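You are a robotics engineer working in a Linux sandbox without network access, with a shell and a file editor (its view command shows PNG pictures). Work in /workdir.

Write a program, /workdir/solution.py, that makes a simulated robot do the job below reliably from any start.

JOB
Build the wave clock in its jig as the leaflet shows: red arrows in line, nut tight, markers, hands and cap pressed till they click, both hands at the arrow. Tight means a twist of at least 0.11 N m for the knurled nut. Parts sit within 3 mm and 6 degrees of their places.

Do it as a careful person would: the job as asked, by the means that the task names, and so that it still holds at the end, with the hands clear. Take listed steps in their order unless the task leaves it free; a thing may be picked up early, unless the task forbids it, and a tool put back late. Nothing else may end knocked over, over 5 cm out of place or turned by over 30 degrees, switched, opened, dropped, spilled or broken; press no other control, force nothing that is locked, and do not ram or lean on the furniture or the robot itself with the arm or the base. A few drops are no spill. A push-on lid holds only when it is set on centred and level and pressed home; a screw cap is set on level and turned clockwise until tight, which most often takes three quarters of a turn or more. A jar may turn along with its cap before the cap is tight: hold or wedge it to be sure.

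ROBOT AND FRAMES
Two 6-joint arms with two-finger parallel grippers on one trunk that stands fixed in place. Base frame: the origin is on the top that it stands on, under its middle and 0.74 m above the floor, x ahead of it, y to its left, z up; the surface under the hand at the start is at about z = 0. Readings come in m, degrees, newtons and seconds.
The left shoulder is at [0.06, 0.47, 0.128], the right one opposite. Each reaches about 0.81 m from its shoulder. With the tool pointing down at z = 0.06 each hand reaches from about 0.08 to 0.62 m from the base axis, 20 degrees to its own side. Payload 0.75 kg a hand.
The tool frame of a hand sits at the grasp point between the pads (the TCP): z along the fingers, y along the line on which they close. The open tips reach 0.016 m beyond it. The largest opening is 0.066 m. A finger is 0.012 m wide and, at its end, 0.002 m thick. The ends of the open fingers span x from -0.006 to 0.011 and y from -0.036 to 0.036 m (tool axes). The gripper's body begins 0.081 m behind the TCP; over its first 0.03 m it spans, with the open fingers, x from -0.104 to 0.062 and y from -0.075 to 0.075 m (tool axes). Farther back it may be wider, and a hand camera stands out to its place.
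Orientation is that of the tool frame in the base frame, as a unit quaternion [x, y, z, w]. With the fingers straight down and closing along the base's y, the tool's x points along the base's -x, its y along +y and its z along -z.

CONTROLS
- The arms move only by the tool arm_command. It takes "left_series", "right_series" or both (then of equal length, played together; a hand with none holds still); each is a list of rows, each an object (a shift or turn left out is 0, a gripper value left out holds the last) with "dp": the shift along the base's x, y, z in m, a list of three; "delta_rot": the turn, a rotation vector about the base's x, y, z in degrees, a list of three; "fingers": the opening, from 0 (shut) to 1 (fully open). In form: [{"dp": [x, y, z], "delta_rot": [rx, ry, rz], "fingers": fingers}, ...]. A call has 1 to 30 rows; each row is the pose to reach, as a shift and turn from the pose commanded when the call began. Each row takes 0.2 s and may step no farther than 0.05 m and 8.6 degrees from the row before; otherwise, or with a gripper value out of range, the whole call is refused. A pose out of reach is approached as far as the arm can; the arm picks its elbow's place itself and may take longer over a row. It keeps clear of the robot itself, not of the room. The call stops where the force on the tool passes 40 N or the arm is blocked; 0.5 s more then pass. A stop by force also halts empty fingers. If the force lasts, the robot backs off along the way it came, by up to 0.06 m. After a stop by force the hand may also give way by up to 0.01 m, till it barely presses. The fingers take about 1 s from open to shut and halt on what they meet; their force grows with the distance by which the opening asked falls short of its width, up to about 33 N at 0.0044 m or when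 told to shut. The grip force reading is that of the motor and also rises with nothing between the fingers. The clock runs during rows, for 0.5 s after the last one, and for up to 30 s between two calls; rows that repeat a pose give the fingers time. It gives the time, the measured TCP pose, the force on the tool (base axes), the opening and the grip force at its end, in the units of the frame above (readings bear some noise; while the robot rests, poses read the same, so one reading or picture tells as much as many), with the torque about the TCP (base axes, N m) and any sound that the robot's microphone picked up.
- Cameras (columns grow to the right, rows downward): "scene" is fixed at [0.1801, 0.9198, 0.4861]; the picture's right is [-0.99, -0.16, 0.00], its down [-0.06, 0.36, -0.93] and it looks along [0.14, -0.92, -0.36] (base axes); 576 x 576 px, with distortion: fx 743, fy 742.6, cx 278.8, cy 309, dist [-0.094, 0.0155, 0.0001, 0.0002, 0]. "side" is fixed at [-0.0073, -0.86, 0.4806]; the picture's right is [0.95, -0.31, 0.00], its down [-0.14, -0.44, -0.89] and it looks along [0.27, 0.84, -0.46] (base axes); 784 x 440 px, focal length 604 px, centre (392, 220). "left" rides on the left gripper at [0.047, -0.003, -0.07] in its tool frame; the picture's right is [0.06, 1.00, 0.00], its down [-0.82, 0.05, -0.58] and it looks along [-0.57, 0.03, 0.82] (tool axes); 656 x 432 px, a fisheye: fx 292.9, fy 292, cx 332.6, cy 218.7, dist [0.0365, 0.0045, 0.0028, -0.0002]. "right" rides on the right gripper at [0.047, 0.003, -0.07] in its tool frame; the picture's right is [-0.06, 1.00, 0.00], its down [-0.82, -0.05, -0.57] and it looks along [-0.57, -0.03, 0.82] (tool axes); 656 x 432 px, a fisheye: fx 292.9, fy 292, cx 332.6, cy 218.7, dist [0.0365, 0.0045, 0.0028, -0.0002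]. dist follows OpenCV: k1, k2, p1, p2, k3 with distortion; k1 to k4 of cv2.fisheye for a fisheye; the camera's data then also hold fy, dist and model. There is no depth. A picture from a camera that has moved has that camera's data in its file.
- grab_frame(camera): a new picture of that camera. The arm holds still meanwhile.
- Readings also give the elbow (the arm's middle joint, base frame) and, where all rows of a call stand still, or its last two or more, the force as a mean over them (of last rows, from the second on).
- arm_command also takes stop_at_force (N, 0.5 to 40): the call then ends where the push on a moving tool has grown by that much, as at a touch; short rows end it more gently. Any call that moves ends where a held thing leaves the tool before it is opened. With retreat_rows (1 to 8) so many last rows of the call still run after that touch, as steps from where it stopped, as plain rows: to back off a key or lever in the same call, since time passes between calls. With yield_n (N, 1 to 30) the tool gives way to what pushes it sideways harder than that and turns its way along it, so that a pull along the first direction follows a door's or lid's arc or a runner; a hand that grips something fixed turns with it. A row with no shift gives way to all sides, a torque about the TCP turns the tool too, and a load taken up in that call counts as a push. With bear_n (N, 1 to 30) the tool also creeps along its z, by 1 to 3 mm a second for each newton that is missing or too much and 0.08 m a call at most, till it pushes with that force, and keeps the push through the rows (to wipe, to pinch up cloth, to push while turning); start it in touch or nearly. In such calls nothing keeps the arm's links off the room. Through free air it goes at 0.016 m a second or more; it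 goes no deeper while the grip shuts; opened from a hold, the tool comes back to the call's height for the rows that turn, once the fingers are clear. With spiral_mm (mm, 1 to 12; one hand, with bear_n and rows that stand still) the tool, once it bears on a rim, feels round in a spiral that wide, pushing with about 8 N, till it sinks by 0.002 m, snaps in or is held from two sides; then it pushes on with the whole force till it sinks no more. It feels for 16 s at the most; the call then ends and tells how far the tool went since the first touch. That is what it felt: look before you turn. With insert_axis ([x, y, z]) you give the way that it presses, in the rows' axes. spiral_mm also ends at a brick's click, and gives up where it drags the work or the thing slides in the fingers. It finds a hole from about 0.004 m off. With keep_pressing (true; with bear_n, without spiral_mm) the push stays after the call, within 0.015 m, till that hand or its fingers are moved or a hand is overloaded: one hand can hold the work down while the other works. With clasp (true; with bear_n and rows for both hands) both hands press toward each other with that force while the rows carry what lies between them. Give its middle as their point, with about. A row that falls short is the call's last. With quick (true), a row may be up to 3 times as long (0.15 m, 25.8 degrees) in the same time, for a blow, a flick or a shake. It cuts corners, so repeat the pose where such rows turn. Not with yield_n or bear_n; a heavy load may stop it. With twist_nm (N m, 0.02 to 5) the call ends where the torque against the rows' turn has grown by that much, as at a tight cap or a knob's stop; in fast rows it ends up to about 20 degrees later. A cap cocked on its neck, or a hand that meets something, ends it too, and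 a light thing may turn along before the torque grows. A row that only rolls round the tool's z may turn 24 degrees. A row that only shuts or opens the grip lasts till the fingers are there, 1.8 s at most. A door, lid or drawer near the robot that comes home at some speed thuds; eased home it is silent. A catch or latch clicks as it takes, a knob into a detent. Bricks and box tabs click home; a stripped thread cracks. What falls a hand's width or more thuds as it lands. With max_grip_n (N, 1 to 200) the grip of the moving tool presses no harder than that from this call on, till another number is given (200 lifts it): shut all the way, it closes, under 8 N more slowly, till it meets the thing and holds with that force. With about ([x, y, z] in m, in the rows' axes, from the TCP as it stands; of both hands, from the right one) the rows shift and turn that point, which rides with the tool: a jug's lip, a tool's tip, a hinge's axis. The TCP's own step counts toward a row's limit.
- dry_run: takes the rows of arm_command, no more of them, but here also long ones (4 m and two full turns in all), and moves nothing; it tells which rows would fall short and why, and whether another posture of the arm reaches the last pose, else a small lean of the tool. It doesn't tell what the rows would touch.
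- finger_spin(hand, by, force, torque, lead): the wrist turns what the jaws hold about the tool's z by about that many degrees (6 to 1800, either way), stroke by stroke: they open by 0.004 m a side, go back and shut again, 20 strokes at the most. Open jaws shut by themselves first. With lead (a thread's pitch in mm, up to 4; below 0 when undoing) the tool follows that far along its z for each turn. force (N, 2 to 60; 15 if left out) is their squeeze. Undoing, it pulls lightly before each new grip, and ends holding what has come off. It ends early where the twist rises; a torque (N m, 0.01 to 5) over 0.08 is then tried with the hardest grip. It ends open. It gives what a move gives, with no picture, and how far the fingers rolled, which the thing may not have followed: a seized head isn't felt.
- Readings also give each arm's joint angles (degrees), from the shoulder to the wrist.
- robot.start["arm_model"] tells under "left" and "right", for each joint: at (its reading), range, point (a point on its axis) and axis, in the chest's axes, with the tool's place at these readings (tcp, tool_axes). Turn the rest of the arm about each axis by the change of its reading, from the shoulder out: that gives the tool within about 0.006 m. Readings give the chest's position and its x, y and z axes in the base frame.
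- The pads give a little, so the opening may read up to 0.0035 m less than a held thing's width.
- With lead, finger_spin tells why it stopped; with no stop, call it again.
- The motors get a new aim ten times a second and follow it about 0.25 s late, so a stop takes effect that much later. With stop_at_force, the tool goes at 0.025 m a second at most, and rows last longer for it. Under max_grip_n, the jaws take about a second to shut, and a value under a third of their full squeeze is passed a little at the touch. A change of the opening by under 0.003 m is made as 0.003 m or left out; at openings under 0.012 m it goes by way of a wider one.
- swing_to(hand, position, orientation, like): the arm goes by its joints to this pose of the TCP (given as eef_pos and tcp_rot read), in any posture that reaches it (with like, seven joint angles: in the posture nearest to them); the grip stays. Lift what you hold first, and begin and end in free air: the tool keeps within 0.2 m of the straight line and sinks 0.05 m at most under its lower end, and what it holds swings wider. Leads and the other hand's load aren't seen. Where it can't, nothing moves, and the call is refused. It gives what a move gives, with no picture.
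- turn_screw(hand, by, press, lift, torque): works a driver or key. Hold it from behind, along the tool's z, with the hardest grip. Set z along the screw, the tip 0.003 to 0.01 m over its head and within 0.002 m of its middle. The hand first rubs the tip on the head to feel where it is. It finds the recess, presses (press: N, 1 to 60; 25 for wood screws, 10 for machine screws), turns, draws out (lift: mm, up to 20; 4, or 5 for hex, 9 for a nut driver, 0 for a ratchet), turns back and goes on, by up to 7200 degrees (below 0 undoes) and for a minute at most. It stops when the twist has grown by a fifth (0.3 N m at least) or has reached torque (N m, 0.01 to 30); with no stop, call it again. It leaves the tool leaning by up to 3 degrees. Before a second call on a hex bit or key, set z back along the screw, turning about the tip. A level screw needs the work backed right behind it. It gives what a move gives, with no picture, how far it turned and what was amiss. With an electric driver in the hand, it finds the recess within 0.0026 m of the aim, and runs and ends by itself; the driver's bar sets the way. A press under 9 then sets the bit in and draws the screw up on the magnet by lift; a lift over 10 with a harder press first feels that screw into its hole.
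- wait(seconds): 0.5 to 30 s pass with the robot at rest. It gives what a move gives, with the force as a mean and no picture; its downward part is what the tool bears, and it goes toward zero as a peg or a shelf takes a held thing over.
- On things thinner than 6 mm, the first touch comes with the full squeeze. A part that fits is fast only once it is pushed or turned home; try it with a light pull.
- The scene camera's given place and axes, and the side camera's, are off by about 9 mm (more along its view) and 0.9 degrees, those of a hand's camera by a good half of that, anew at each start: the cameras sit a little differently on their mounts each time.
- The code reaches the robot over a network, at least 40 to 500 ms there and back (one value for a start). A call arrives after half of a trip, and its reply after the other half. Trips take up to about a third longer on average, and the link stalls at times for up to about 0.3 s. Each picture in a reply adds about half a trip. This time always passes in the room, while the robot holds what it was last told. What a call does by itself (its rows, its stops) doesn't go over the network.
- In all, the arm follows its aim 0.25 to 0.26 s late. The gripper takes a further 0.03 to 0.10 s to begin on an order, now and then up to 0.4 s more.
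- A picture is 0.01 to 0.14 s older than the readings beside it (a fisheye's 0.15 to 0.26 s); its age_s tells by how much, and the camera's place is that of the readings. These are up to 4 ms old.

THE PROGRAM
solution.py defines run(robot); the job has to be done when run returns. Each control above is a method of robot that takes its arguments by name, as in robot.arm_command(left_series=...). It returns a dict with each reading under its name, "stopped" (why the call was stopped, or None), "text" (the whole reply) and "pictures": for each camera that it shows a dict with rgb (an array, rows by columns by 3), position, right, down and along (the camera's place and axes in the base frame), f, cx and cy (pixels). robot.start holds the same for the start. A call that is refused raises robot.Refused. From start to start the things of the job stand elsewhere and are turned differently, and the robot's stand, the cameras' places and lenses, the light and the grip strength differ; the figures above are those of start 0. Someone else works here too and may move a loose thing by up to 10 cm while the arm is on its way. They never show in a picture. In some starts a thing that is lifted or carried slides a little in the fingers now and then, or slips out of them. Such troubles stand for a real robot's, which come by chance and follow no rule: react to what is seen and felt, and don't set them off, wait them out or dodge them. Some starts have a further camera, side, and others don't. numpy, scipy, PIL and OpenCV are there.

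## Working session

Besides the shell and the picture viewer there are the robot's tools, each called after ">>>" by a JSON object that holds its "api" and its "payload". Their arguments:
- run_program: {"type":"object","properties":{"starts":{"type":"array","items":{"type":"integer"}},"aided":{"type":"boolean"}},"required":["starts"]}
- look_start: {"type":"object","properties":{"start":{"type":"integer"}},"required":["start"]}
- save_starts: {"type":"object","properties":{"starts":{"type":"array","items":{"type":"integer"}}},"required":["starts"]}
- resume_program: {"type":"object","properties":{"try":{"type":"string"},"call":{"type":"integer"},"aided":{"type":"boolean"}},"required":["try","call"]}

Start 0 reads:
clock: 0.0
left_eef_pos: [0.3972, 0.4692, 0.3008]
left_tcp_rot: [0.0, 1.0, 0.001, -0.006]
left_contact_force: [0.5, 0.1, 0.4]
left_ft_torque: [-0.01, 0.03, 0.0]
left_grip_width: 0.066
left_grip_force: 0.1
left_joint angles: [0.2, -2.2, 0.0, 78.6, -0.1, 104.3, 0.1]
left_elbow: [0.108, 0.4699, 0.43]
right_eef_pos: [0.3569, -0.4243, 0.3062]
right_tcp_rot: [0.0, 1.0, -0.002, -0.006]
right_contact_force: [-0.3, 0.7, -1.0]
right_ft_torque: [-0.03, -0.06, 0.0]
right_grip_width: 0.066
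right_grip_force: 0.1
right_joint angles: [8.8, -9.0, 0.0, 85.0, -0.1, 104.8, 8.7]
right_elbow: [0.0719, -0.4678, 0.4339]
chest position: [0.0001, 0.0001, 0.1279]
chest axes: [[1.0, 0.0004, 0.0], [-0.0004, 1.0, 0.0], [0.0, 0.0, 1.0]]
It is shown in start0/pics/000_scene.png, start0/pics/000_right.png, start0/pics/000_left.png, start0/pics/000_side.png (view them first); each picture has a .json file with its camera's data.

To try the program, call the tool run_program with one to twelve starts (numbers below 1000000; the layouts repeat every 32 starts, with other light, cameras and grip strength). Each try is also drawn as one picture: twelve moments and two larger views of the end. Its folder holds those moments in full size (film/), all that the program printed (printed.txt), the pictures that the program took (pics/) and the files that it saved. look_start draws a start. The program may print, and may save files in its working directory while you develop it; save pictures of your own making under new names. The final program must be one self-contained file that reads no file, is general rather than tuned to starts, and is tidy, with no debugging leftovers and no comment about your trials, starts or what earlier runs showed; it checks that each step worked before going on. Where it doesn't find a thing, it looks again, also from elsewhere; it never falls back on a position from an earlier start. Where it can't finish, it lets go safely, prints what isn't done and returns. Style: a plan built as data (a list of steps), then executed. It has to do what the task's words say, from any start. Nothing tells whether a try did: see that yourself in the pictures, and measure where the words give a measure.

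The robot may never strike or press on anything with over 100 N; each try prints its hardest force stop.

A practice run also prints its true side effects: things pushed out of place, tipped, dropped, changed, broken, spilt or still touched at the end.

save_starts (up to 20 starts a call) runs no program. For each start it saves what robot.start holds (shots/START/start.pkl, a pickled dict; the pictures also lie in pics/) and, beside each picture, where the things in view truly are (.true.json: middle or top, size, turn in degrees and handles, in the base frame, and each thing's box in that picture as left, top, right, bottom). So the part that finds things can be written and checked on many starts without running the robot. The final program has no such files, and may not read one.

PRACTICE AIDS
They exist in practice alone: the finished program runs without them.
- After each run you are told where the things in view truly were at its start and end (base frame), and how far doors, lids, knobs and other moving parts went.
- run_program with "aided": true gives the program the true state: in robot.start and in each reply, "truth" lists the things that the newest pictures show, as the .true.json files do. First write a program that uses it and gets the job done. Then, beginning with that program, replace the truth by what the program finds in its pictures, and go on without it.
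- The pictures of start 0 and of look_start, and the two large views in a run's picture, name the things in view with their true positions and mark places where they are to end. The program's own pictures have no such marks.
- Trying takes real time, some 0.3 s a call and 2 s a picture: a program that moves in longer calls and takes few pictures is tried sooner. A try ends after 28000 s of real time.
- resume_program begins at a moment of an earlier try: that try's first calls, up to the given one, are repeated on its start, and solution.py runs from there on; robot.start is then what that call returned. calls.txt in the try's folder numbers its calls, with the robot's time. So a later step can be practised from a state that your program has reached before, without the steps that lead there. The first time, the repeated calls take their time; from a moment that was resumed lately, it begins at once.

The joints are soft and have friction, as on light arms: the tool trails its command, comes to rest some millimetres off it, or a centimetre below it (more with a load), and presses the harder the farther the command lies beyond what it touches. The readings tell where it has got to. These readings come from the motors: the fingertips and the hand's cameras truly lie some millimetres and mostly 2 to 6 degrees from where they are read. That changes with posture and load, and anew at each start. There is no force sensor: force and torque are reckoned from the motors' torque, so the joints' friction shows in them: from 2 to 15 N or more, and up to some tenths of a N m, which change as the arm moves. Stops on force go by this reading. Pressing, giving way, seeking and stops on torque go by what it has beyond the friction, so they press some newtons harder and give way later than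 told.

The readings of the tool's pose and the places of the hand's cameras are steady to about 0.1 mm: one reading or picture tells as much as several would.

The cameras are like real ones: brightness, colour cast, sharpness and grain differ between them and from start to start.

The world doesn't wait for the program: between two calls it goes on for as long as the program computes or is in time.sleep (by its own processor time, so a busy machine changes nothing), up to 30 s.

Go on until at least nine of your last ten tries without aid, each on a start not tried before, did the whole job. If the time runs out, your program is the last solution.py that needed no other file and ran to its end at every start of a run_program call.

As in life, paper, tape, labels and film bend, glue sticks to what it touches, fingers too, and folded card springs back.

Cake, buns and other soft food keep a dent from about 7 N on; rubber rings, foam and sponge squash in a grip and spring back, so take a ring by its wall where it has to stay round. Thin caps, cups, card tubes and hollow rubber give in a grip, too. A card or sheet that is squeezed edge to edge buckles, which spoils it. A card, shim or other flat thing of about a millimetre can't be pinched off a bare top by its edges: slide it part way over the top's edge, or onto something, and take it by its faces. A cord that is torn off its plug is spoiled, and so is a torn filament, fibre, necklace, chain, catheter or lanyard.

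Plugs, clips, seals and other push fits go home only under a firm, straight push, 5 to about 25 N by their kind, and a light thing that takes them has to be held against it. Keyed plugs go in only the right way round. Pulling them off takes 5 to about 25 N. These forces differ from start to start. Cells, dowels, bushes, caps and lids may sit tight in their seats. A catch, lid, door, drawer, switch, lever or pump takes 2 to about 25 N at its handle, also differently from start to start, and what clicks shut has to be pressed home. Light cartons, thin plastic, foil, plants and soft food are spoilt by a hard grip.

```bash
cd /workdir; ls -laR . | head -50; nproc; free -g; python3 -c "import cv2, numpy, scipy; print(cv2.__version__, numpy.__version__, scipy.__version__)"; cat start0/pics/*.json
```

```text
.:
total 16
drwxr-xr-x  4 agent agent 4096 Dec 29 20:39 .
drwxr-xr-x 22 root  root  4096 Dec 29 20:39 ..
drwxr-xr-x  2 agent agent 4096 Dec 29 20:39 pics
drwxr-xr-x  3 agent agent 4096 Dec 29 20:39 start0

./pics:
total 8
drwxr-xr-x 2 agent agent 4096 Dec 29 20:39 .
drwxr-xr-x 4 agent agent 4096 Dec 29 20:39 ..

./start0:
total 12
drwxr-xr-x 3 agent agent 4096 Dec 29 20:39 .
drwxr-xr-x 4 agent agent 4096 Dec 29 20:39 ..
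drwxr-xr-x 2 agent agent 4096 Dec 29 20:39 pics

./start0/pics:
total 1736
drwxr-xr-x 2 agent agent   4096 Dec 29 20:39 .
drwxr-xr-x 3 agent agent   4096 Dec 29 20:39 ..
-rw-r--r-- 1 agent agent    272 Jan  1  1970 000_left.json
-rw-r--r-- 1 agent agent 412452 Jan  1  1970 000_left.png
-rw-r--r-- 1 agent agent    277 Jan  1  1970 000_right.json
-rw-r--r-- 1 agent agent 336393 Jan  1  1970 000_right.png
-rw-r--r-- 1 agent agent    274 Jan  1  1970 000_scene.json
-rw-r--r-- 1 agent agent 485837 Jan  1  1970 000_scene.png
-rw-r--r-- 1 agent agent    196 Jan  1  1970 000_side.json
-rw-r--r-- 1 agent agent 508214 Jan  1  1970 000_side.png
2
               total        used        free      shared  buff/cache   available
Mem:               3           0           3           0           0           3
Swap:              0           0           0
4.12.0 2.3.5 1.16.1
{"position": [0.35, 0.4664, 0.3716], "right": [-0.0601, 0.9982, 0.0028], "down": [0.8237, 0.0479, 0.5649], "along": [0.5637, 0.0362, -0.8252], "f": 292.9, "cx": 332.6, "cy": 218.7, "fy": 292.0, "dist": [0.0365, 0.0045, 0.0028, -0.0002], "model": "fisheye", "age_s": 0.154}{"position": [0.3106, -0.4215, 0.3773], "right": [0.0603, 0.9982, -0.0037], "down": [0.8242, -0.0477, 0.5643], "along": [0.5631, -0.0371, -0.8256], "f": 292.9, "cx": 332.6, "cy": 218.7, "fy": 292.0, "dist": [0.0365, 0.0045, 0.0028, -0.0002], "model": "fisheye", "age_s": 0.234}{"position": [0.1801, 0.9198, 0.4861], "right": [-0.9878, -0.1555, 0.0], "down": [-0.0567, 0.36, -0.9312], "along": [0.1448, -0.9199, -0.3644], "f": 743.0, "cx": 278.8, "cy": 309.0, "fy": 742.6, "dist": [-0.094, 0.0155, 0.0001, 0.0002, 0], "model": "radial", "age_s": 0.019}{"position": [-0.0073, -0.86, 0.4806], "right": [0.951, -0.3092, 0.0], "down": [-0.1422, -0.4373, -0.888],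 "along": [0.2745, 0.8445, -0.4598], "f": 604.4, "cx": 392.0, "cy": 220.0, "age_s": 0.019}
```

View /workdir/start0/pics/000_scene.png

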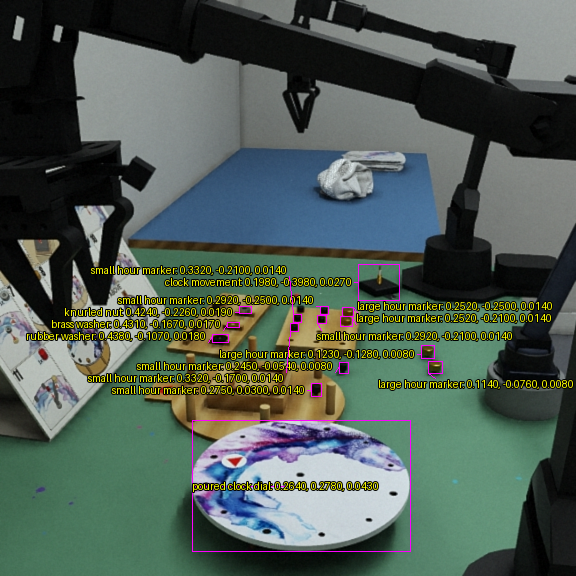

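View /workdir/start0/pics/000_right.png

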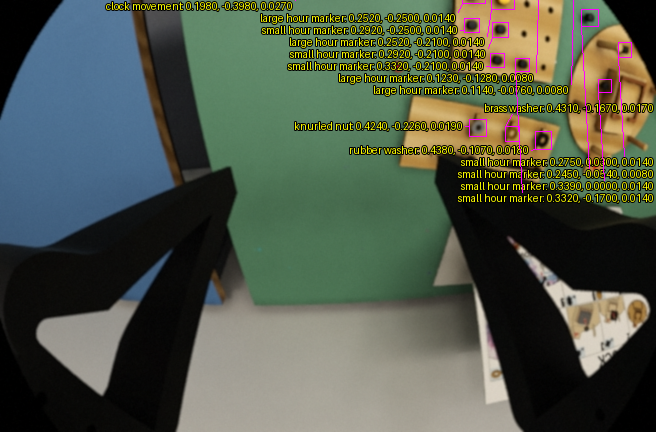

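View /workdir/start0/pics/000_left.png

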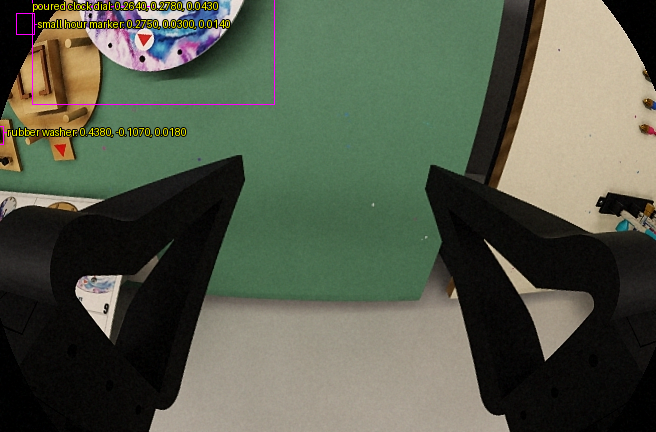

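View /workdir/start0/pics/000_side.png

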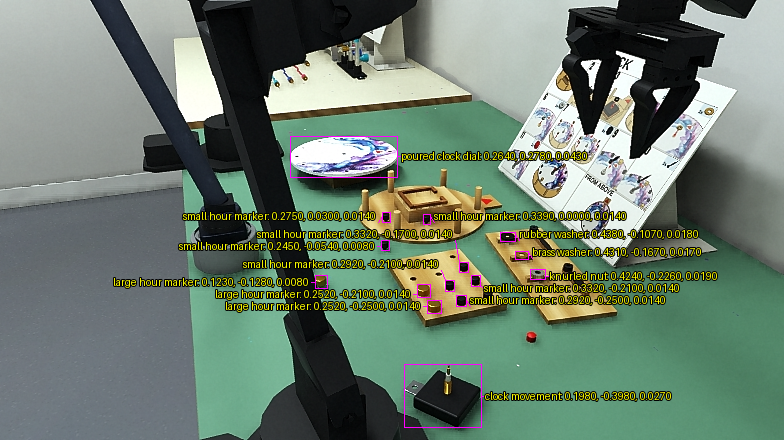

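>>> {"api": "save_starts", "payload": {"starts": [0,1,2,3,4,5,6,7,8,9,10,11,12,13,14,15]}}

```text
shots/0: start.pkl, pics/000_scene.true.json, pics/000_right.true.json, pics/000_left.true.json, pics/000_side.true.json
shots/1: start.pkl, pics/000_scene.true.json, pics/000_right.true.json, pics/000_left.true.json, pics/000_side.true.json
shots/2: start.pkl, pics/000_scene.true.json, pics/000_right.true.json, pics/000_left.true.json, pics/000_side.true.json
shots/3: start.pkl, pics/000_scene.true.json, pics/000_right.true.json, pics/000_left.true.json, pics/000_side.true.json
shots/4: start.pkl, pics/000_scene.true.json, pics/000_right.true.json, pics/000_left.true.json, pics/000_side.true.json
shots/5: start.pkl, pics/000_scene.true.json, pics/000_right.true.json, pics/000_left.true.json, pics/000_side.true.json
shots/6: start.pkl, pics/000_scene.true.json, pics/000_right.true.json, pics/000_left.true.json, pics/000_side.true.json
shots/7: start.pkl, pics/000_scene.true.json, pics/000_right.true.json, pics/000_left.true.json, pics/000_side.true.json
shots/8: start.pkl, pics/000_scene.true.json, pics/000_right.true.json, pics/000_left.true.json, pics/000_side.true.json
shots/9: start.pkl, pics/000_scene.true.json, pics/000_right.true.json, pics/000_left.true.json, pics/000_side.true.json
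shots/10: start.pkl, pics/000_scene.true.json, pics/000_right.true.json, pics/000_left.true.json, pics/000_side.true.json
shots/11: start.pkl, pics/000_scene.true.json, pics/000_right.true.json, pics/000_left.true.json, pics/000_side.true.json
shots/12: start.pkl, pics/000_scene.true.json, pics/000_right.true.json, pics/000_left.true.json, pics/000_side.true.json
shots/13: start.pkl, pics/000_scene.true.json, pics/000_right.true.json, pics/000_left.true.json, pics/000_side.true.json
shots/14: start.pkl, pics/000_scene.true.json, pics/000_right.true.json, pics/000_left.true.json, pics/000_side.true.json
shots/15: start.pkl, pics/000_scene.true.json, pics/000_right.true.json, pics/000_left.true.json, pics/000_side.true.json
```

```bash
cd /workdir; ls -R shots/0; python3 -c "
import json,pickle
for c in ['scene','side','left','right']:
    d=json.load(open(f'shots/0/pics/000_{c}.true.json'))
    print(c, type(d))
    if isinstance(d,dict):
        for k,v in d.items(): print('  ',k,v)
    else:
        for v in d: print('  ',v)
s=pickle.load(open('shots/0/start.pkl','rb'))
for k,v in s.items():
    if k!='pictures': print(k,':',v)
print({k:{kk:(vv if kk!='rgb' else vv.shape) for kk,vv in v.items()} for k,v in s['pictures'].items()})
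"
```

```text
shots/0:
pics
start.pkl

shots/0/pics:
000_left.json
000_left.png
000_left.true.json
000_right.json
000_right.png
000_right.true.json
000_scene.json
000_scene.png
000_scene.true.json
000_side.json
000_side.png
000_side.true.json
scene <class 'dict'>
   time_s 0.0
   things [{'name': 'clock movement', 'centre': [0.198, -0.398, 0.027], 'size': [0.056, 0.078, 0.054], 'yaw': 38.0, 'tilt': 0, 'foot_top_z': [0.0, 0.055], 'box': [358, 264, 399, 300]}, {'name': 'poured clock dial', 'centre': [0.264, 0.278, 0.043], 'size': [0.22, 0.22, 0.006], 'yaw': -101.0, 'tilt': 0, 'foot_top_z': [0.04, 0.046], 'box': [192, 420, 410, 551]}, {'name': 'rubber washer', 'centre': [0.438, -0.107, 0.018], 'size': [0.024, 0.024, 0.003], 'yaw': -97.0, 'tilt': 0, 'foot_top_z': [0.016, 0.019], 'box': [212, 334, 228, 342]}, {'name': 'brass washer', 'centre': [0.431, -0.167, 0.017], 'size': [0.02, 0.02, 0.002], 'yaw': -97.0, 'tilt': 0, 'foot_top_z': [0.016, 0.018], 'box': [227, 322, 239, 327]}, {'name': 'knurled nut', 'centre': [0.424, -0.226, 0.019], 'size': [0.019, 0.019, 0.006], 'yaw': -97.0, 'tilt': 0, 'foot_top_z': [0.016, 0.022], 'box': [239, 306, 251, 313]}, {'name': 'large hour marker', 'centre': [0.123, -0.128, 0.008], 'size': [0.018, 0.018, 0.015], 'yaw': -44.0, 'tilt': 0, 'foot_top_z': [0.0, 0.015], 'box': [421, 345, 434, 358]}, {'name': 'large hour marker', 'centre': [0.114, -0.076, 0.008], 'size': [0.018, 0.018, 0.015], 'yaw': -20.0, 'tilt': 0, 'foot_top_z': [0.0, 0.015], 'box': [428, 361, 442, 373]}, {'name': 'large hour marker', 'centre': [0.252, -0.21, 0.014], 'size': [0.018, 0.018, 0.015], 'yaw': -90.0, 'tilt': 0, 'foot_top_z': [0.007, 0.022], 'box': [340, 316, 352, 326]}, {'name': 'large hour marker', 'centre': [0.252, -0.25, 0.014], 'size': [0.018, 0.018, 0.015], 'yaw': -90.0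, 'tilt': 0, 'foot_top_z': [0.007, 0.022], 'box': [342, 307, 353, 316]}, {'name': 'small hour marker', 'centre': [0.275, 0.03, 0.014], 'size': [0.013, 0.013, 0.015], 'yaw': -112.0, 'tilt': 0, 'foot_top_z': [0.006, 0.021], 'box': [311, 383, 321, 396]}, {'name': 'small hour marker', 'centre': [0.245, -0.054, 0.008], 'size': [0.013, 0.013, 0.015], 'yaw': 134.0, 'tilt': 0, 'foot_top_z': [0.0, 0.015], 'box': [339, 362, 348, 373]}, {'name': 'small hour marker', 'centre': [0.292, -0.21, 0.014], 'size': [0.013, 0.013, 0.015], 'yaw': -90.0, 'tilt': 0, 'foot_top_z': [0.007, 0.022], 'box': [317, 315, 326, 323]}, {'name': 'small hour marker', 'centre': [0.292, -0.25, 0.014], 'size': [0.013, 0.013, 0.015], 'yaw': -90.0, 'tilt': 0, 'foot_top_z': [0.007, 0.022], 'box': [320, 306, 328, 314]}, {'name': 'small hour marker', 'centre': [0.339, 0.0, 0.014], 'size': [0.013, 0.013, 0.015], 'yaw': 25.0, 'tilt': 0, 'foot_top_z': [0.006, 0.021]}, {'name': 'small hour marker', 'centre': [0.332, -0.17, 0.014], 'size': [0.013, 0.013, 0.015], 'yaw': -90.0, 'tilt': 0, 'foot_top_z': [0.007, 0.022], 'box': [290, 323, 298, 331]}, {'name': 'small hour marker', 'centre': [0.332, -0.21, 0.014], 'size': [0.013, 0.013, 0.015], 'yaw': -90.0, 'tilt': 0, 'foot_top_z': [0.007, 0.022], 'box': [293, 314, 301, 322]}]
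side <class 'dict'>
   time_s 0.0
   things [{'name': 'clock movement', 'centre': [0.198, -0.398, 0.027], 'size': [0.056, 0.078, 0.054], 'yaw': 38.0, 'tilt': 0, 'foot_top_z': [0.0, 0.055], 'box': [404, 364, 481, 427]}, {'name': 'poured clock dial', 'centre': [0.264, 0.278, 0.043], 'size': [0.22, 0.22, 0.006], 'yaw': -101.0, 'tilt': 0, 'foot_top_z': [0.04, 0.046], 'box': [290, 136, 397, 177]}, {'name': 'rubber washer', 'centre': [0.438, -0.107, 0.018], 'size': [0.024, 0.024, 0.003], 'yaw': -97.0, 'tilt': 0, 'foot_top_z': [0.016, 0.019], 'box': [500, 232, 515, 241]}, {'name': 'brass washer', 'centre': [0.431, -0.167, 0.017], 'size': [0.02, 0.02, 0.002], 'yaw': -97.0, 'tilt': 0, 'foot_top_z': [0.016, 0.018], 'box': [515, 251, 528, 259]}, {'name': 'knurled nut', 'centre': [0.424, -0.226, 0.019], 'size': [0.019, 0.019, 0.006], 'yaw': -97.0, 'tilt': 0, 'foot_top_z': [0.016, 0.022], 'box': [530, 269, 545, 279]}, {'name': 'large hour marker', 'centre': [0.123, -0.128, 0.008], 'size': [0.018, 0.018, 0.015], 'yaw': -44.0, 'tilt': 0, 'foot_top_z': [0.0, 0.015], 'box': [315, 275, 327, 288]}, {'name': 'large hour marker', 'centre': [0.114, -0.076, 0.008], 'size': [0.018, 0.018, 0.015], 'yaw': -20.0, 'tilt': 0, 'foot_top_z': [0.0, 0.015]}, {'name': 'large hour marker', 'centre': [0.252, -0.21, 0.014], 'size': [0.018, 0.018, 0.015], 'yaw': -90.0, 'tilt': 0, 'foot_top_z': [0.007, 0.022], 'box': [417, 284, 430, 297]}, {'name': 'large hour marker', 'centre': [0.252, -0.25, 0.014], 'size': [0.018, 0.018, 0.015], 'yaw': -90.0, 'tilt': 0, 'foot_top_z': [0.007, 0.022], 'box': [427, 300, 441, 313]}, {'name': 'small hour marker', 'centre': [0.275, 0.03, 0.014], 'size': [0.013, 0.013, 0.015], 'yaw': -112.0, 'tilt': 0, 'foot_top_z': [0.006, 0.021], 'box': [382, 212, 390, 222]}, {'name': 'small hour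 marker', 'centre': [0.245, -0.054, 0.008], 'size': [0.013, 0.013, 0.015], 'yaw': 134.0, 'tilt': 0, 'foot_top_z': [0.0, 0.015], 'box': [381, 240, 389, 250]}, {'name': 'small hour marker', 'centre': [0.292, -0.21, 0.014], 'size': [0.013, 0.013, 0.015], 'yaw': -90.0, 'tilt': 0, 'foot_top_z': [0.007, 0.022], 'box': [445, 280, 454, 291]}, {'name': 'small hour marker', 'centre': [0.292, -0.25, 0.014], 'size': [0.013, 0.013, 0.015], 'yaw': -90.0, 'tilt': 0, 'foot_top_z': [0.007, 0.022], 'box': [456, 295, 466, 306]}, {'name': 'small hour marker', 'centre': [0.339, 0.0, 0.014], 'size': [0.013, 0.013, 0.015], 'yaw': 25.0, 'tilt': 0, 'foot_top_z': [0.006, 0.021], 'box': [423, 214, 430, 224]}, {'name': 'small hour marker', 'centre': [0.332, -0.17, 0.014], 'size': [0.013, 0.013, 0.015], 'yaw': -90.0, 'tilt': 0, 'foot_top_z': [0.007, 0.022], 'box': [459, 262, 468, 272]}, {'name': 'small hour marker', 'centre': [0.332, -0.21, 0.014], 'size': [0.013, 0.013, 0.015], 'yaw': -90.0, 'tilt': 0, 'foot_top_z': [0.007, 0.022], 'box': [471, 275, 480, 286]}]
left <class 'dict'>
   time_s 0.0
   things [{'name': 'clock movement', 'centre': [0.198, -0.398, 0.027], 'size': [0.056, 0.078, 0.054], 'yaw': 38.0, 'tilt': 0, 'foot_top_z': [0.0, 0.055]}, {'name': 'poured clock dial', 'centre': [0.264, 0.278, 0.043], 'size': [0.22, 0.22, 0.006], 'yaw': -101.0, 'tilt': 0, 'foot_top_z': [0.04, 0.046], 'box': [32, -129, 274, 104]}, {'name': 'rubber washer', 'centre': [0.438, -0.107, 0.018], 'size': [0.024, 0.024, 0.003], 'yaw': -97.0, 'tilt': 0, 'foot_top_z': [0.016, 0.019], 'box': [-10, 126, 3, 144]}, {'name': 'brass washer', 'centre': [0.431, -0.167, 0.017], 'size': [0.02, 0.02, 0.002], 'yaw': -97.0, 'tilt': 0, 'foot_top_z': [0.016, 0.018]}, {'name': 'knurled nut', 'centre': [0.424, -0.226, 0.019], 'size':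 [0.019, 0.019, 0.006], 'yaw': -97.0, 'tilt': 0, 'foot_top_z': [0.016, 0.022]}, {'name': 'large hour marker', 'centre': [0.123, -0.128, 0.008], 'size': [0.018, 0.018, 0.015], 'yaw': -44.0, 'tilt': 0, 'foot_top_z': [0.0, 0.015]}, {'name': 'large hour marker', 'centre': [0.114, -0.076, 0.008], 'size': [0.018, 0.018, 0.015], 'yaw': -20.0, 'tilt': 0, 'foot_top_z': [0.0, 0.015]}, {'name': 'large hour marker', 'centre': [0.252, -0.21, 0.014], 'size': [0.018, 0.018, 0.015], 'yaw': -90.0, 'tilt': 0, 'foot_top_z': [0.007, 0.022]}, {'name': 'large hour marker', 'centre': [0.252, -0.25, 0.014], 'size': [0.018, 0.018, 0.015], 'yaw': -90.0, 'tilt': 0, 'foot_top_z': [0.007, 0.022]}, {'name': 'small hour marker', 'centre': [0.275, 0.03, 0.014], 'size': [0.013, 0.013, 0.015], 'yaw': -112.0, 'tilt': 0, 'foot_top_z': [0.006, 0.021], 'box': [16, 13, 34, 34]}, {'name': 'small hour marker', 'centre': [0.245, -0.054, 0.008], 'size': [0.013, 0.013, 0.015], 'yaw': 134.0, 'tilt': 0, 'foot_top_z': [0.0, 0.015]}, {'name': 'small hour marker', 'centre': [0.292, -0.21, 0.014], 'size': [0.013, 0.013, 0.015], 'yaw': -90.0, 'tilt': 0, 'foot_top_z': [0.007, 0.022]}, {'name': 'small hour marker', 'centre': [0.292, -0.25, 0.014], 'size': [0.013, 0.013, 0.015], 'yaw': -90.0, 'tilt': 0, 'foot_top_z': [0.007, 0.022]}, {'name': 'small hour marker', 'centre': [0.339, 0.0, 0.014], 'size': [0.013, 0.013, 0.015], 'yaw': 25.0, 'tilt': 0, 'foot_top_z': [0.006, 0.021]}, {'name': 'small hour marker', 'centre': [0.332, -0.17, 0.014], 'size': [0.013, 0.013, 0.015], 'yaw': -90.0, 'tilt': 0, 'foot_top_z': [0.007, 0.022]}, {'name': 'small hour marker', 'centre': [0.332, -0.21, 0.014], 'size': [0.013, 0.013, 0.015], 'yaw': -90.0, 'tilt': 0, 'foot_top_z': [0.007, 0.022]}]
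right <class 'dict'>
   time_s 0.0
   things [{'name': 'clock movement', 'centre': [0.198, -0.398, 0.027], 'size': [0.056, 0.078, 0.054], 'yaw': 38.0, 'tilt': 0, 'foot_top_z': [0.0, 0.055], 'box': [299, -86, 382, -20]}, {'name': 'poured clock dial', 'centre': [0.264, 0.278, 0.043], 'size': [0.22, 0.22, 0.006], 'yaw': -101.0, 'tilt': 0, 'foot_top_z': [0.04, 0.046]}, {'name': 'rubber washer', 'centre': [0.438, -0.107, 0.018], 'size': [0.024, 0.024, 0.003], 'yaw': -97.0, 'tilt': 0, 'foot_top_z': [0.016, 0.019], 'box': [535, 131, 551, 149]}, {'name': 'brass washer', 'centre': [0.431, -0.167, 0.017], 'size': [0.02, 0.02, 0.002], 'yaw': -97.0, 'tilt': 0, 'foot_top_z': [0.016, 0.018], 'box': [505, 126, 519, 141]}, {'name': 'knurled nut', 'centre': [0.424, -0.226, 0.019], 'size': [0.019, 0.019, 0.006], 'yaw': -97.0, 'tilt': 0, 'foot_top_z': [0.016, 0.022], 'box': [469, 119, 486, 136]}, {'name': 'large hour marker', 'centre': [0.123, -0.128, 0.008], 'size': [0.018, 0.018, 0.015], 'yaw': -44.0, 'tilt': 0, 'foot_top_z': [0.0, 0.015], 'box': [540, -94, 572, -67]}, {'name': 'large hour marker', 'centre': [0.114, -0.076, 0.008], 'size': [0.018, 0.018, 0.015], 'yaw': -20.0, 'tilt': 0, 'foot_top_z': [0.0, 0.015], 'box': [575, -79, 596, -62]}, {'name': 'large hour marker', 'centre': [0.252, -0.21, 0.014], 'size': [0.018, 0.018, 0.015], 'yaw': -90.0, 'tilt': 0, 'foot_top_z': [0.007, 0.022], 'box': [491, -13, 514, 9]}, {'name': 'large hour marker', 'centre': [0.252, -0.25, 0.014], 'size': [0.018, 0.018, 0.015], 'yaw': -90.0, 'tilt': 0, 'foot_top_z': [0.007, 0.022], 'box': [462, -18, 485, 3]}, {'name': 'small hour marker', 'centre': [0.275, 0.03, 0.014], 'size': [0.013, 0.013, 0.015], 'yaw': -112.0, 'tilt': 0, 'foot_top_z': [0.006, 0.021], 'box': [618, 42, 631, 57]}, {'name': 'small hour marker',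 'centre': [0.245, -0.054, 0.008], 'size': [0.013, 0.013, 0.015], 'yaw': 134.0, 'tilt': 0, 'foot_top_z': [0.0, 0.015], 'box': [581, 9, 598, 26]}, {'name': 'small hour marker', 'centre': [0.292, -0.21, 0.014], 'size': [0.013, 0.013, 0.015], 'yaw': -90.0, 'tilt': 0, 'foot_top_z': [0.007, 0.022], 'box': [492, 22, 508, 37]}, {'name': 'small hour marker', 'centre': [0.292, -0.25, 0.014], 'size': [0.013, 0.013, 0.015], 'yaw': -90.0, 'tilt': 0, 'foot_top_z': [0.007, 0.022], 'box': [464, 18, 479, 32]}, {'name': 'small hour marker', 'centre': [0.339, 0.0, 0.014], 'size': [0.013, 0.013, 0.015], 'yaw': 25.0, 'tilt': 0, 'foot_top_z': [0.006, 0.021], 'box': [598, 79, 611, 92]}, {'name': 'small hour marker', 'centre': [0.332, -0.17, 0.014], 'size': [0.013, 0.013, 0.015], 'yaw': -90.0, 'tilt': 0, 'foot_top_z': [0.007, 0.022], 'box': [515, 58, 529, 71]}, {'name': 'small hour marker', 'centre': [0.332, -0.21, 0.014], 'size': [0.013, 0.013, 0.015], 'yaw': -90.0, 'tilt': 0, 'foot_top_z': [0.007, 0.022], 'box': [490, 53, 504, 67]}]
stopped : None
text : clock: 0.0
left_eef_pos: [0.3972, 0.4692, 0.3008]
left_tcp_rot: [0.0, 1.0, 0.001, -0.006]
left_contact_force: [0.5, 0.1, 0.4]
left_ft_torque: [-0.01, 0.03, 0.0]
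left_grip_width: 0.066
left_grip_force: 0.1
left_joint angles: [0.2, -2.2, 0.0, 78.6, -0.1, 104.3, 0.1]
left_elbow: [0.108, 0.4699, 0.43]
right_eef_pos: [0.3569, -0.4243, 0.3062]
right_tcp_rot: [0.0, 1.0, -0.002, -0.006]
right_contact_force: [-0.3, 0.7, -1.0]
right_ft_torque: [-0.03, -0.06, 0.0]
right_grip_width: 0.066
right_grip_force: 0.1
right_joint angles: [8.8, -9.0, 0.0, 85.0, -0.1, 104.8, 8.7]
right_elbow: [0.0719, -0.4678, 0.4339]
chest position: [0.0001, 0.0001, 0.1279]
chest axes: [[1.0, 0.0004, 0.0], [-0.0004, 1.0, 0.0], [0.0, 0.0, 1.0]]
clock : 0.0
left_eef_pos : [0.3972, 0.4692, 0.3008]
left_tcp_rot : [0.0, 1.0, 0.001, -0.006]
left_contact_force : [0.5, 0.1, 0.4]
left_ft_torque : [-0.01, 0.03, 0.0]
left_grip_width : 0.066
left_grip_force : 0.1
left_joint angles : [0.2, -2.2, 0.0, 78.6, -0.1, 104.3, 0.1]
left_elbow : [0.108, 0.4699, 0.43]
right_eef_pos : [0.3569, -0.4243, 0.3062]
right_tcp_rot : [0.0, 1.0, -0.002, -0.006]
right_contact_force : [-0.3, 0.7, -1.0]
right_ft_torque : [-0.03, -0.06, 0.0]
right_grip_width : 0.066
right_grip_force : 0.1
right_joint angles : [8.8, -9.0, 0.0, 85.0, -0.1, 104.8, 8.7]
right_elbow : [0.0719, -0.4678, 0.4339]
chest position : [0.0001, 0.0001, 0.1279]
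chest axes : [[1.0, 0.0004, 0.0], [-0.0004, 1.0, 0.0], [0.0, 0.0, 1.0]]
arm_model : {'left': {'at': [0.19, -2.16, 0.0, 78.57, -0.09, 104.33, 0.14], 'range': [[-175.0, 175.0], [-104.0, 70.0], [0.0, 0.0], [2.0, 178.0], [-175.0, 175.0], [-105.0, 126.0], [-175.0, 175.0]], 'point': [[0.06, 0.47, -0.048], [0.06, 0.47, 0.0], [0.06, 0.47, 0.0], [0.1082, 0.4698, 0.3021], [0.3026, 0.4692, 0.349], [0.3998, 0.4689, 0.3725], [0.3985, 0.469, 0.2678]], 'axis': [[0.0, 0.0, -1.0], [0.0033, 1.0, 0.0], [0.0, 0.0, 0.0], [0.0033, 1.0, 0.0], [-0.972, 0.0032, -0.2349], [0.003, 1.0, 0.0015], [0.0129, -0.0015, 0.9999]], 'slides': [False, False, False, False, False, False, False], 'tcp': [0.3973, 0.4692, 0.1728], 'tool_axes': [[-0.9999, -0.0003, 0.0121], [-0.0003, 1.0, 0.0015], [-0.0121, 0.0015, -0.9999]]}, 'right': {'at': [8.78, -9.0, 0.0, 85.04, -0.09, 104.76, 8.73], 'range': [[-175.0, 175.0], [-104.0, 70.0], [0.0, 0.0], [2.0, 178.0], [-175.0, 175.0], [-105.0, 126.0], [-175.0, 175.0]], 'point': [[0.06, -0.47, -0.048], [0.06, -0.47, 0.0], [0.06, -0.47, 0.0], [0.0717, -0.4682, 0.3057], [0.2635, -0.4385, 0.3539], [0.3595, -0.4237, 0.378], [0.358, -0.4241, 0.2733]], 'axis': [[0.0, 0.0, 1.0], [-0.1527, 0.9883, 0.0], [0.0, 0.0, 0.0], [-0.1527, 0.9883, 0.0], [0.9591, 0.1482, 0.2413], [-0.1523, 0.9883, -0.0015], [-0.0135, -0.0036, -0.9999]], 'slides': [False, False, False, False, False, False, False], 'tcp': [0.3568, -0.4245, 0.1783], 'tool_axes': [[-0.9999, 0.0003, 0.0127], [0.0003, 1.0, -0.0036], [-0.0127, -0.0036, -0.9999]]}}
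{'scene': {'position': array([0.1801, 0.9198, 0.4861]), 'right': array([-0.9878, -0.1555,  0.    ]), 'down': array([-0.0567,  0.36  , -0.9312]), 'along': array([ 0.1448, -0.9199, -0.3644]), 'f': 743.0, 'cx': 278.8, 'cy': 309.0, 'fy': 742.6, 'dist': array([-0.094 ,  0.0155,  0.0001,  0.0002,  0.    ]), 'model': 'radial', 'age_s': 0.019, 'rgb': (576, 576, 3)}, 'right': {'position': array([ 0.3106, -0.4215,  0.3773]), 'right': array([ 0.0603,  0.9982, -0.0037]), 'down': array([ 0.8242, -0.0477,  0.5643]), 'along': array([ 0.5631, -0.0371, -0.8256]), 'f': 292.9, 'cx': 332.6, 'cy': 218.7, 'fy': 292.0, 'dist': array([ 0.0365,  0.0045,  0.0028, -0.0002]), 'model': 'fisheye', 'age_s': 0.234, 'rgb': (432, 656, 3)}, 'left': {'position': array([0.35  , 0.4664, 0.3716]), 'right': array([-0.0601,  0.9982,  0.0028]), 'down': array([0.8237, 0.0479, 0.5649]), 'along': array([ 0.5637,  0.0362, -0.8252]), 'f': 292.9, 'cx': 332.6, 'cy': 218.7, 'fy': 292.0, 'dist': array([ 0.0365,  0.0045,  0.0028, -0.0002]), 'model': 'fisheye', 'age_s': 0.154, 'rgb': (432, 656, 3)}, 'side': {'position': array([-0.0073, -0.86  ,  0.4806]), 'right': array([ 0.951 , -0.3092,  0.    ]), 'down': array([-0.1422, -0.4373, -0.888 ]), 'along': array([ 0.2745,  0.8445, -0.4598]), 'f': 604.4, 'cx': 392.0, 'cy': 220.0, 'age_s': 0.019, 'rgb': (440, 784, 3)}}
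```

>>> {"api": "save_starts", "payload": {"starts": [16,17,18,19,20,21,22,23,24,25,26,27,28,29,30,31]}}

```text
shots/16: start.pkl, pics/000_scene.true.json, pics/000_right.true.json, pics/000_left.true.json, pics/000_side.true.json
shots/17: start.pkl, pics/000_scene.true.json, pics/000_right.true.json, pics/000_left.true.json, pics/000_side.true.json
shots/18: start.pkl, pics/000_scene.true.json, pics/000_right.true.json, pics/000_left.true.json, pics/000_side.true.json
shots/19: start.pkl, pics/000_scene.true.json, pics/000_right.true.json, pics/000_left.true.json, pics/000_side.true.json
shots/20: start.pkl, pics/000_scene.true.json, pics/000_right.true.json, pics/000_left.true.json, pics/000_side.true.json
shots/21: start.pkl, pics/000_scene.true.json, pics/000_right.true.json, pics/000_left.true.json, pics/000_side.true.json
shots/22: start.pkl, pics/000_scene.true.json, pics/000_right.true.json, pics/000_left.true.json, pics/000_side.true.json
shots/23: start.pkl, pics/000_scene.true.json, pics/000_right.true.json, pics/000_left.true.json, pics/000_side.true.json
shots/24: start.pkl, pics/000_scene.true.json, pics/000_right.true.json, pics/000_left.true.json, pics/000_side.true.json
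shots/25: start.pkl, pics/000_scene.true.json, pics/000_right.true.json, pics/000_left.true.json, pics/000_side.true.json
shots/26: start.pkl, pics/000_scene.true.json, pics/000_right.true.json, pics/000_left.true.json, pics/000_side.true.json
shots/27: start.pkl, pics/000_scene.true.json, pics/000_right.true.json, pics/000_left.true.json, pics/000_side.true.json
shots/28: start.pkl, pics/000_scene.true.json, pics/000_right.true.json, pics/000_left.true.json, pics/000_side.true.json
shots/29: start.pkl, pics/000_scene.true.json, pics/000_right.true.json, pics/000_left.true.json, pics/000_side.true.json
shots/30: start.pkl, pics/000_scene.true.json, pics/000_right.true.json, pics/000_left.true.json, pics/000_side.true.json
shots/31: start.pkl, pics/000_scene.true.json, pics/000_right.true.json, pics/000_left.true.json, pics/000_side.true.json
```

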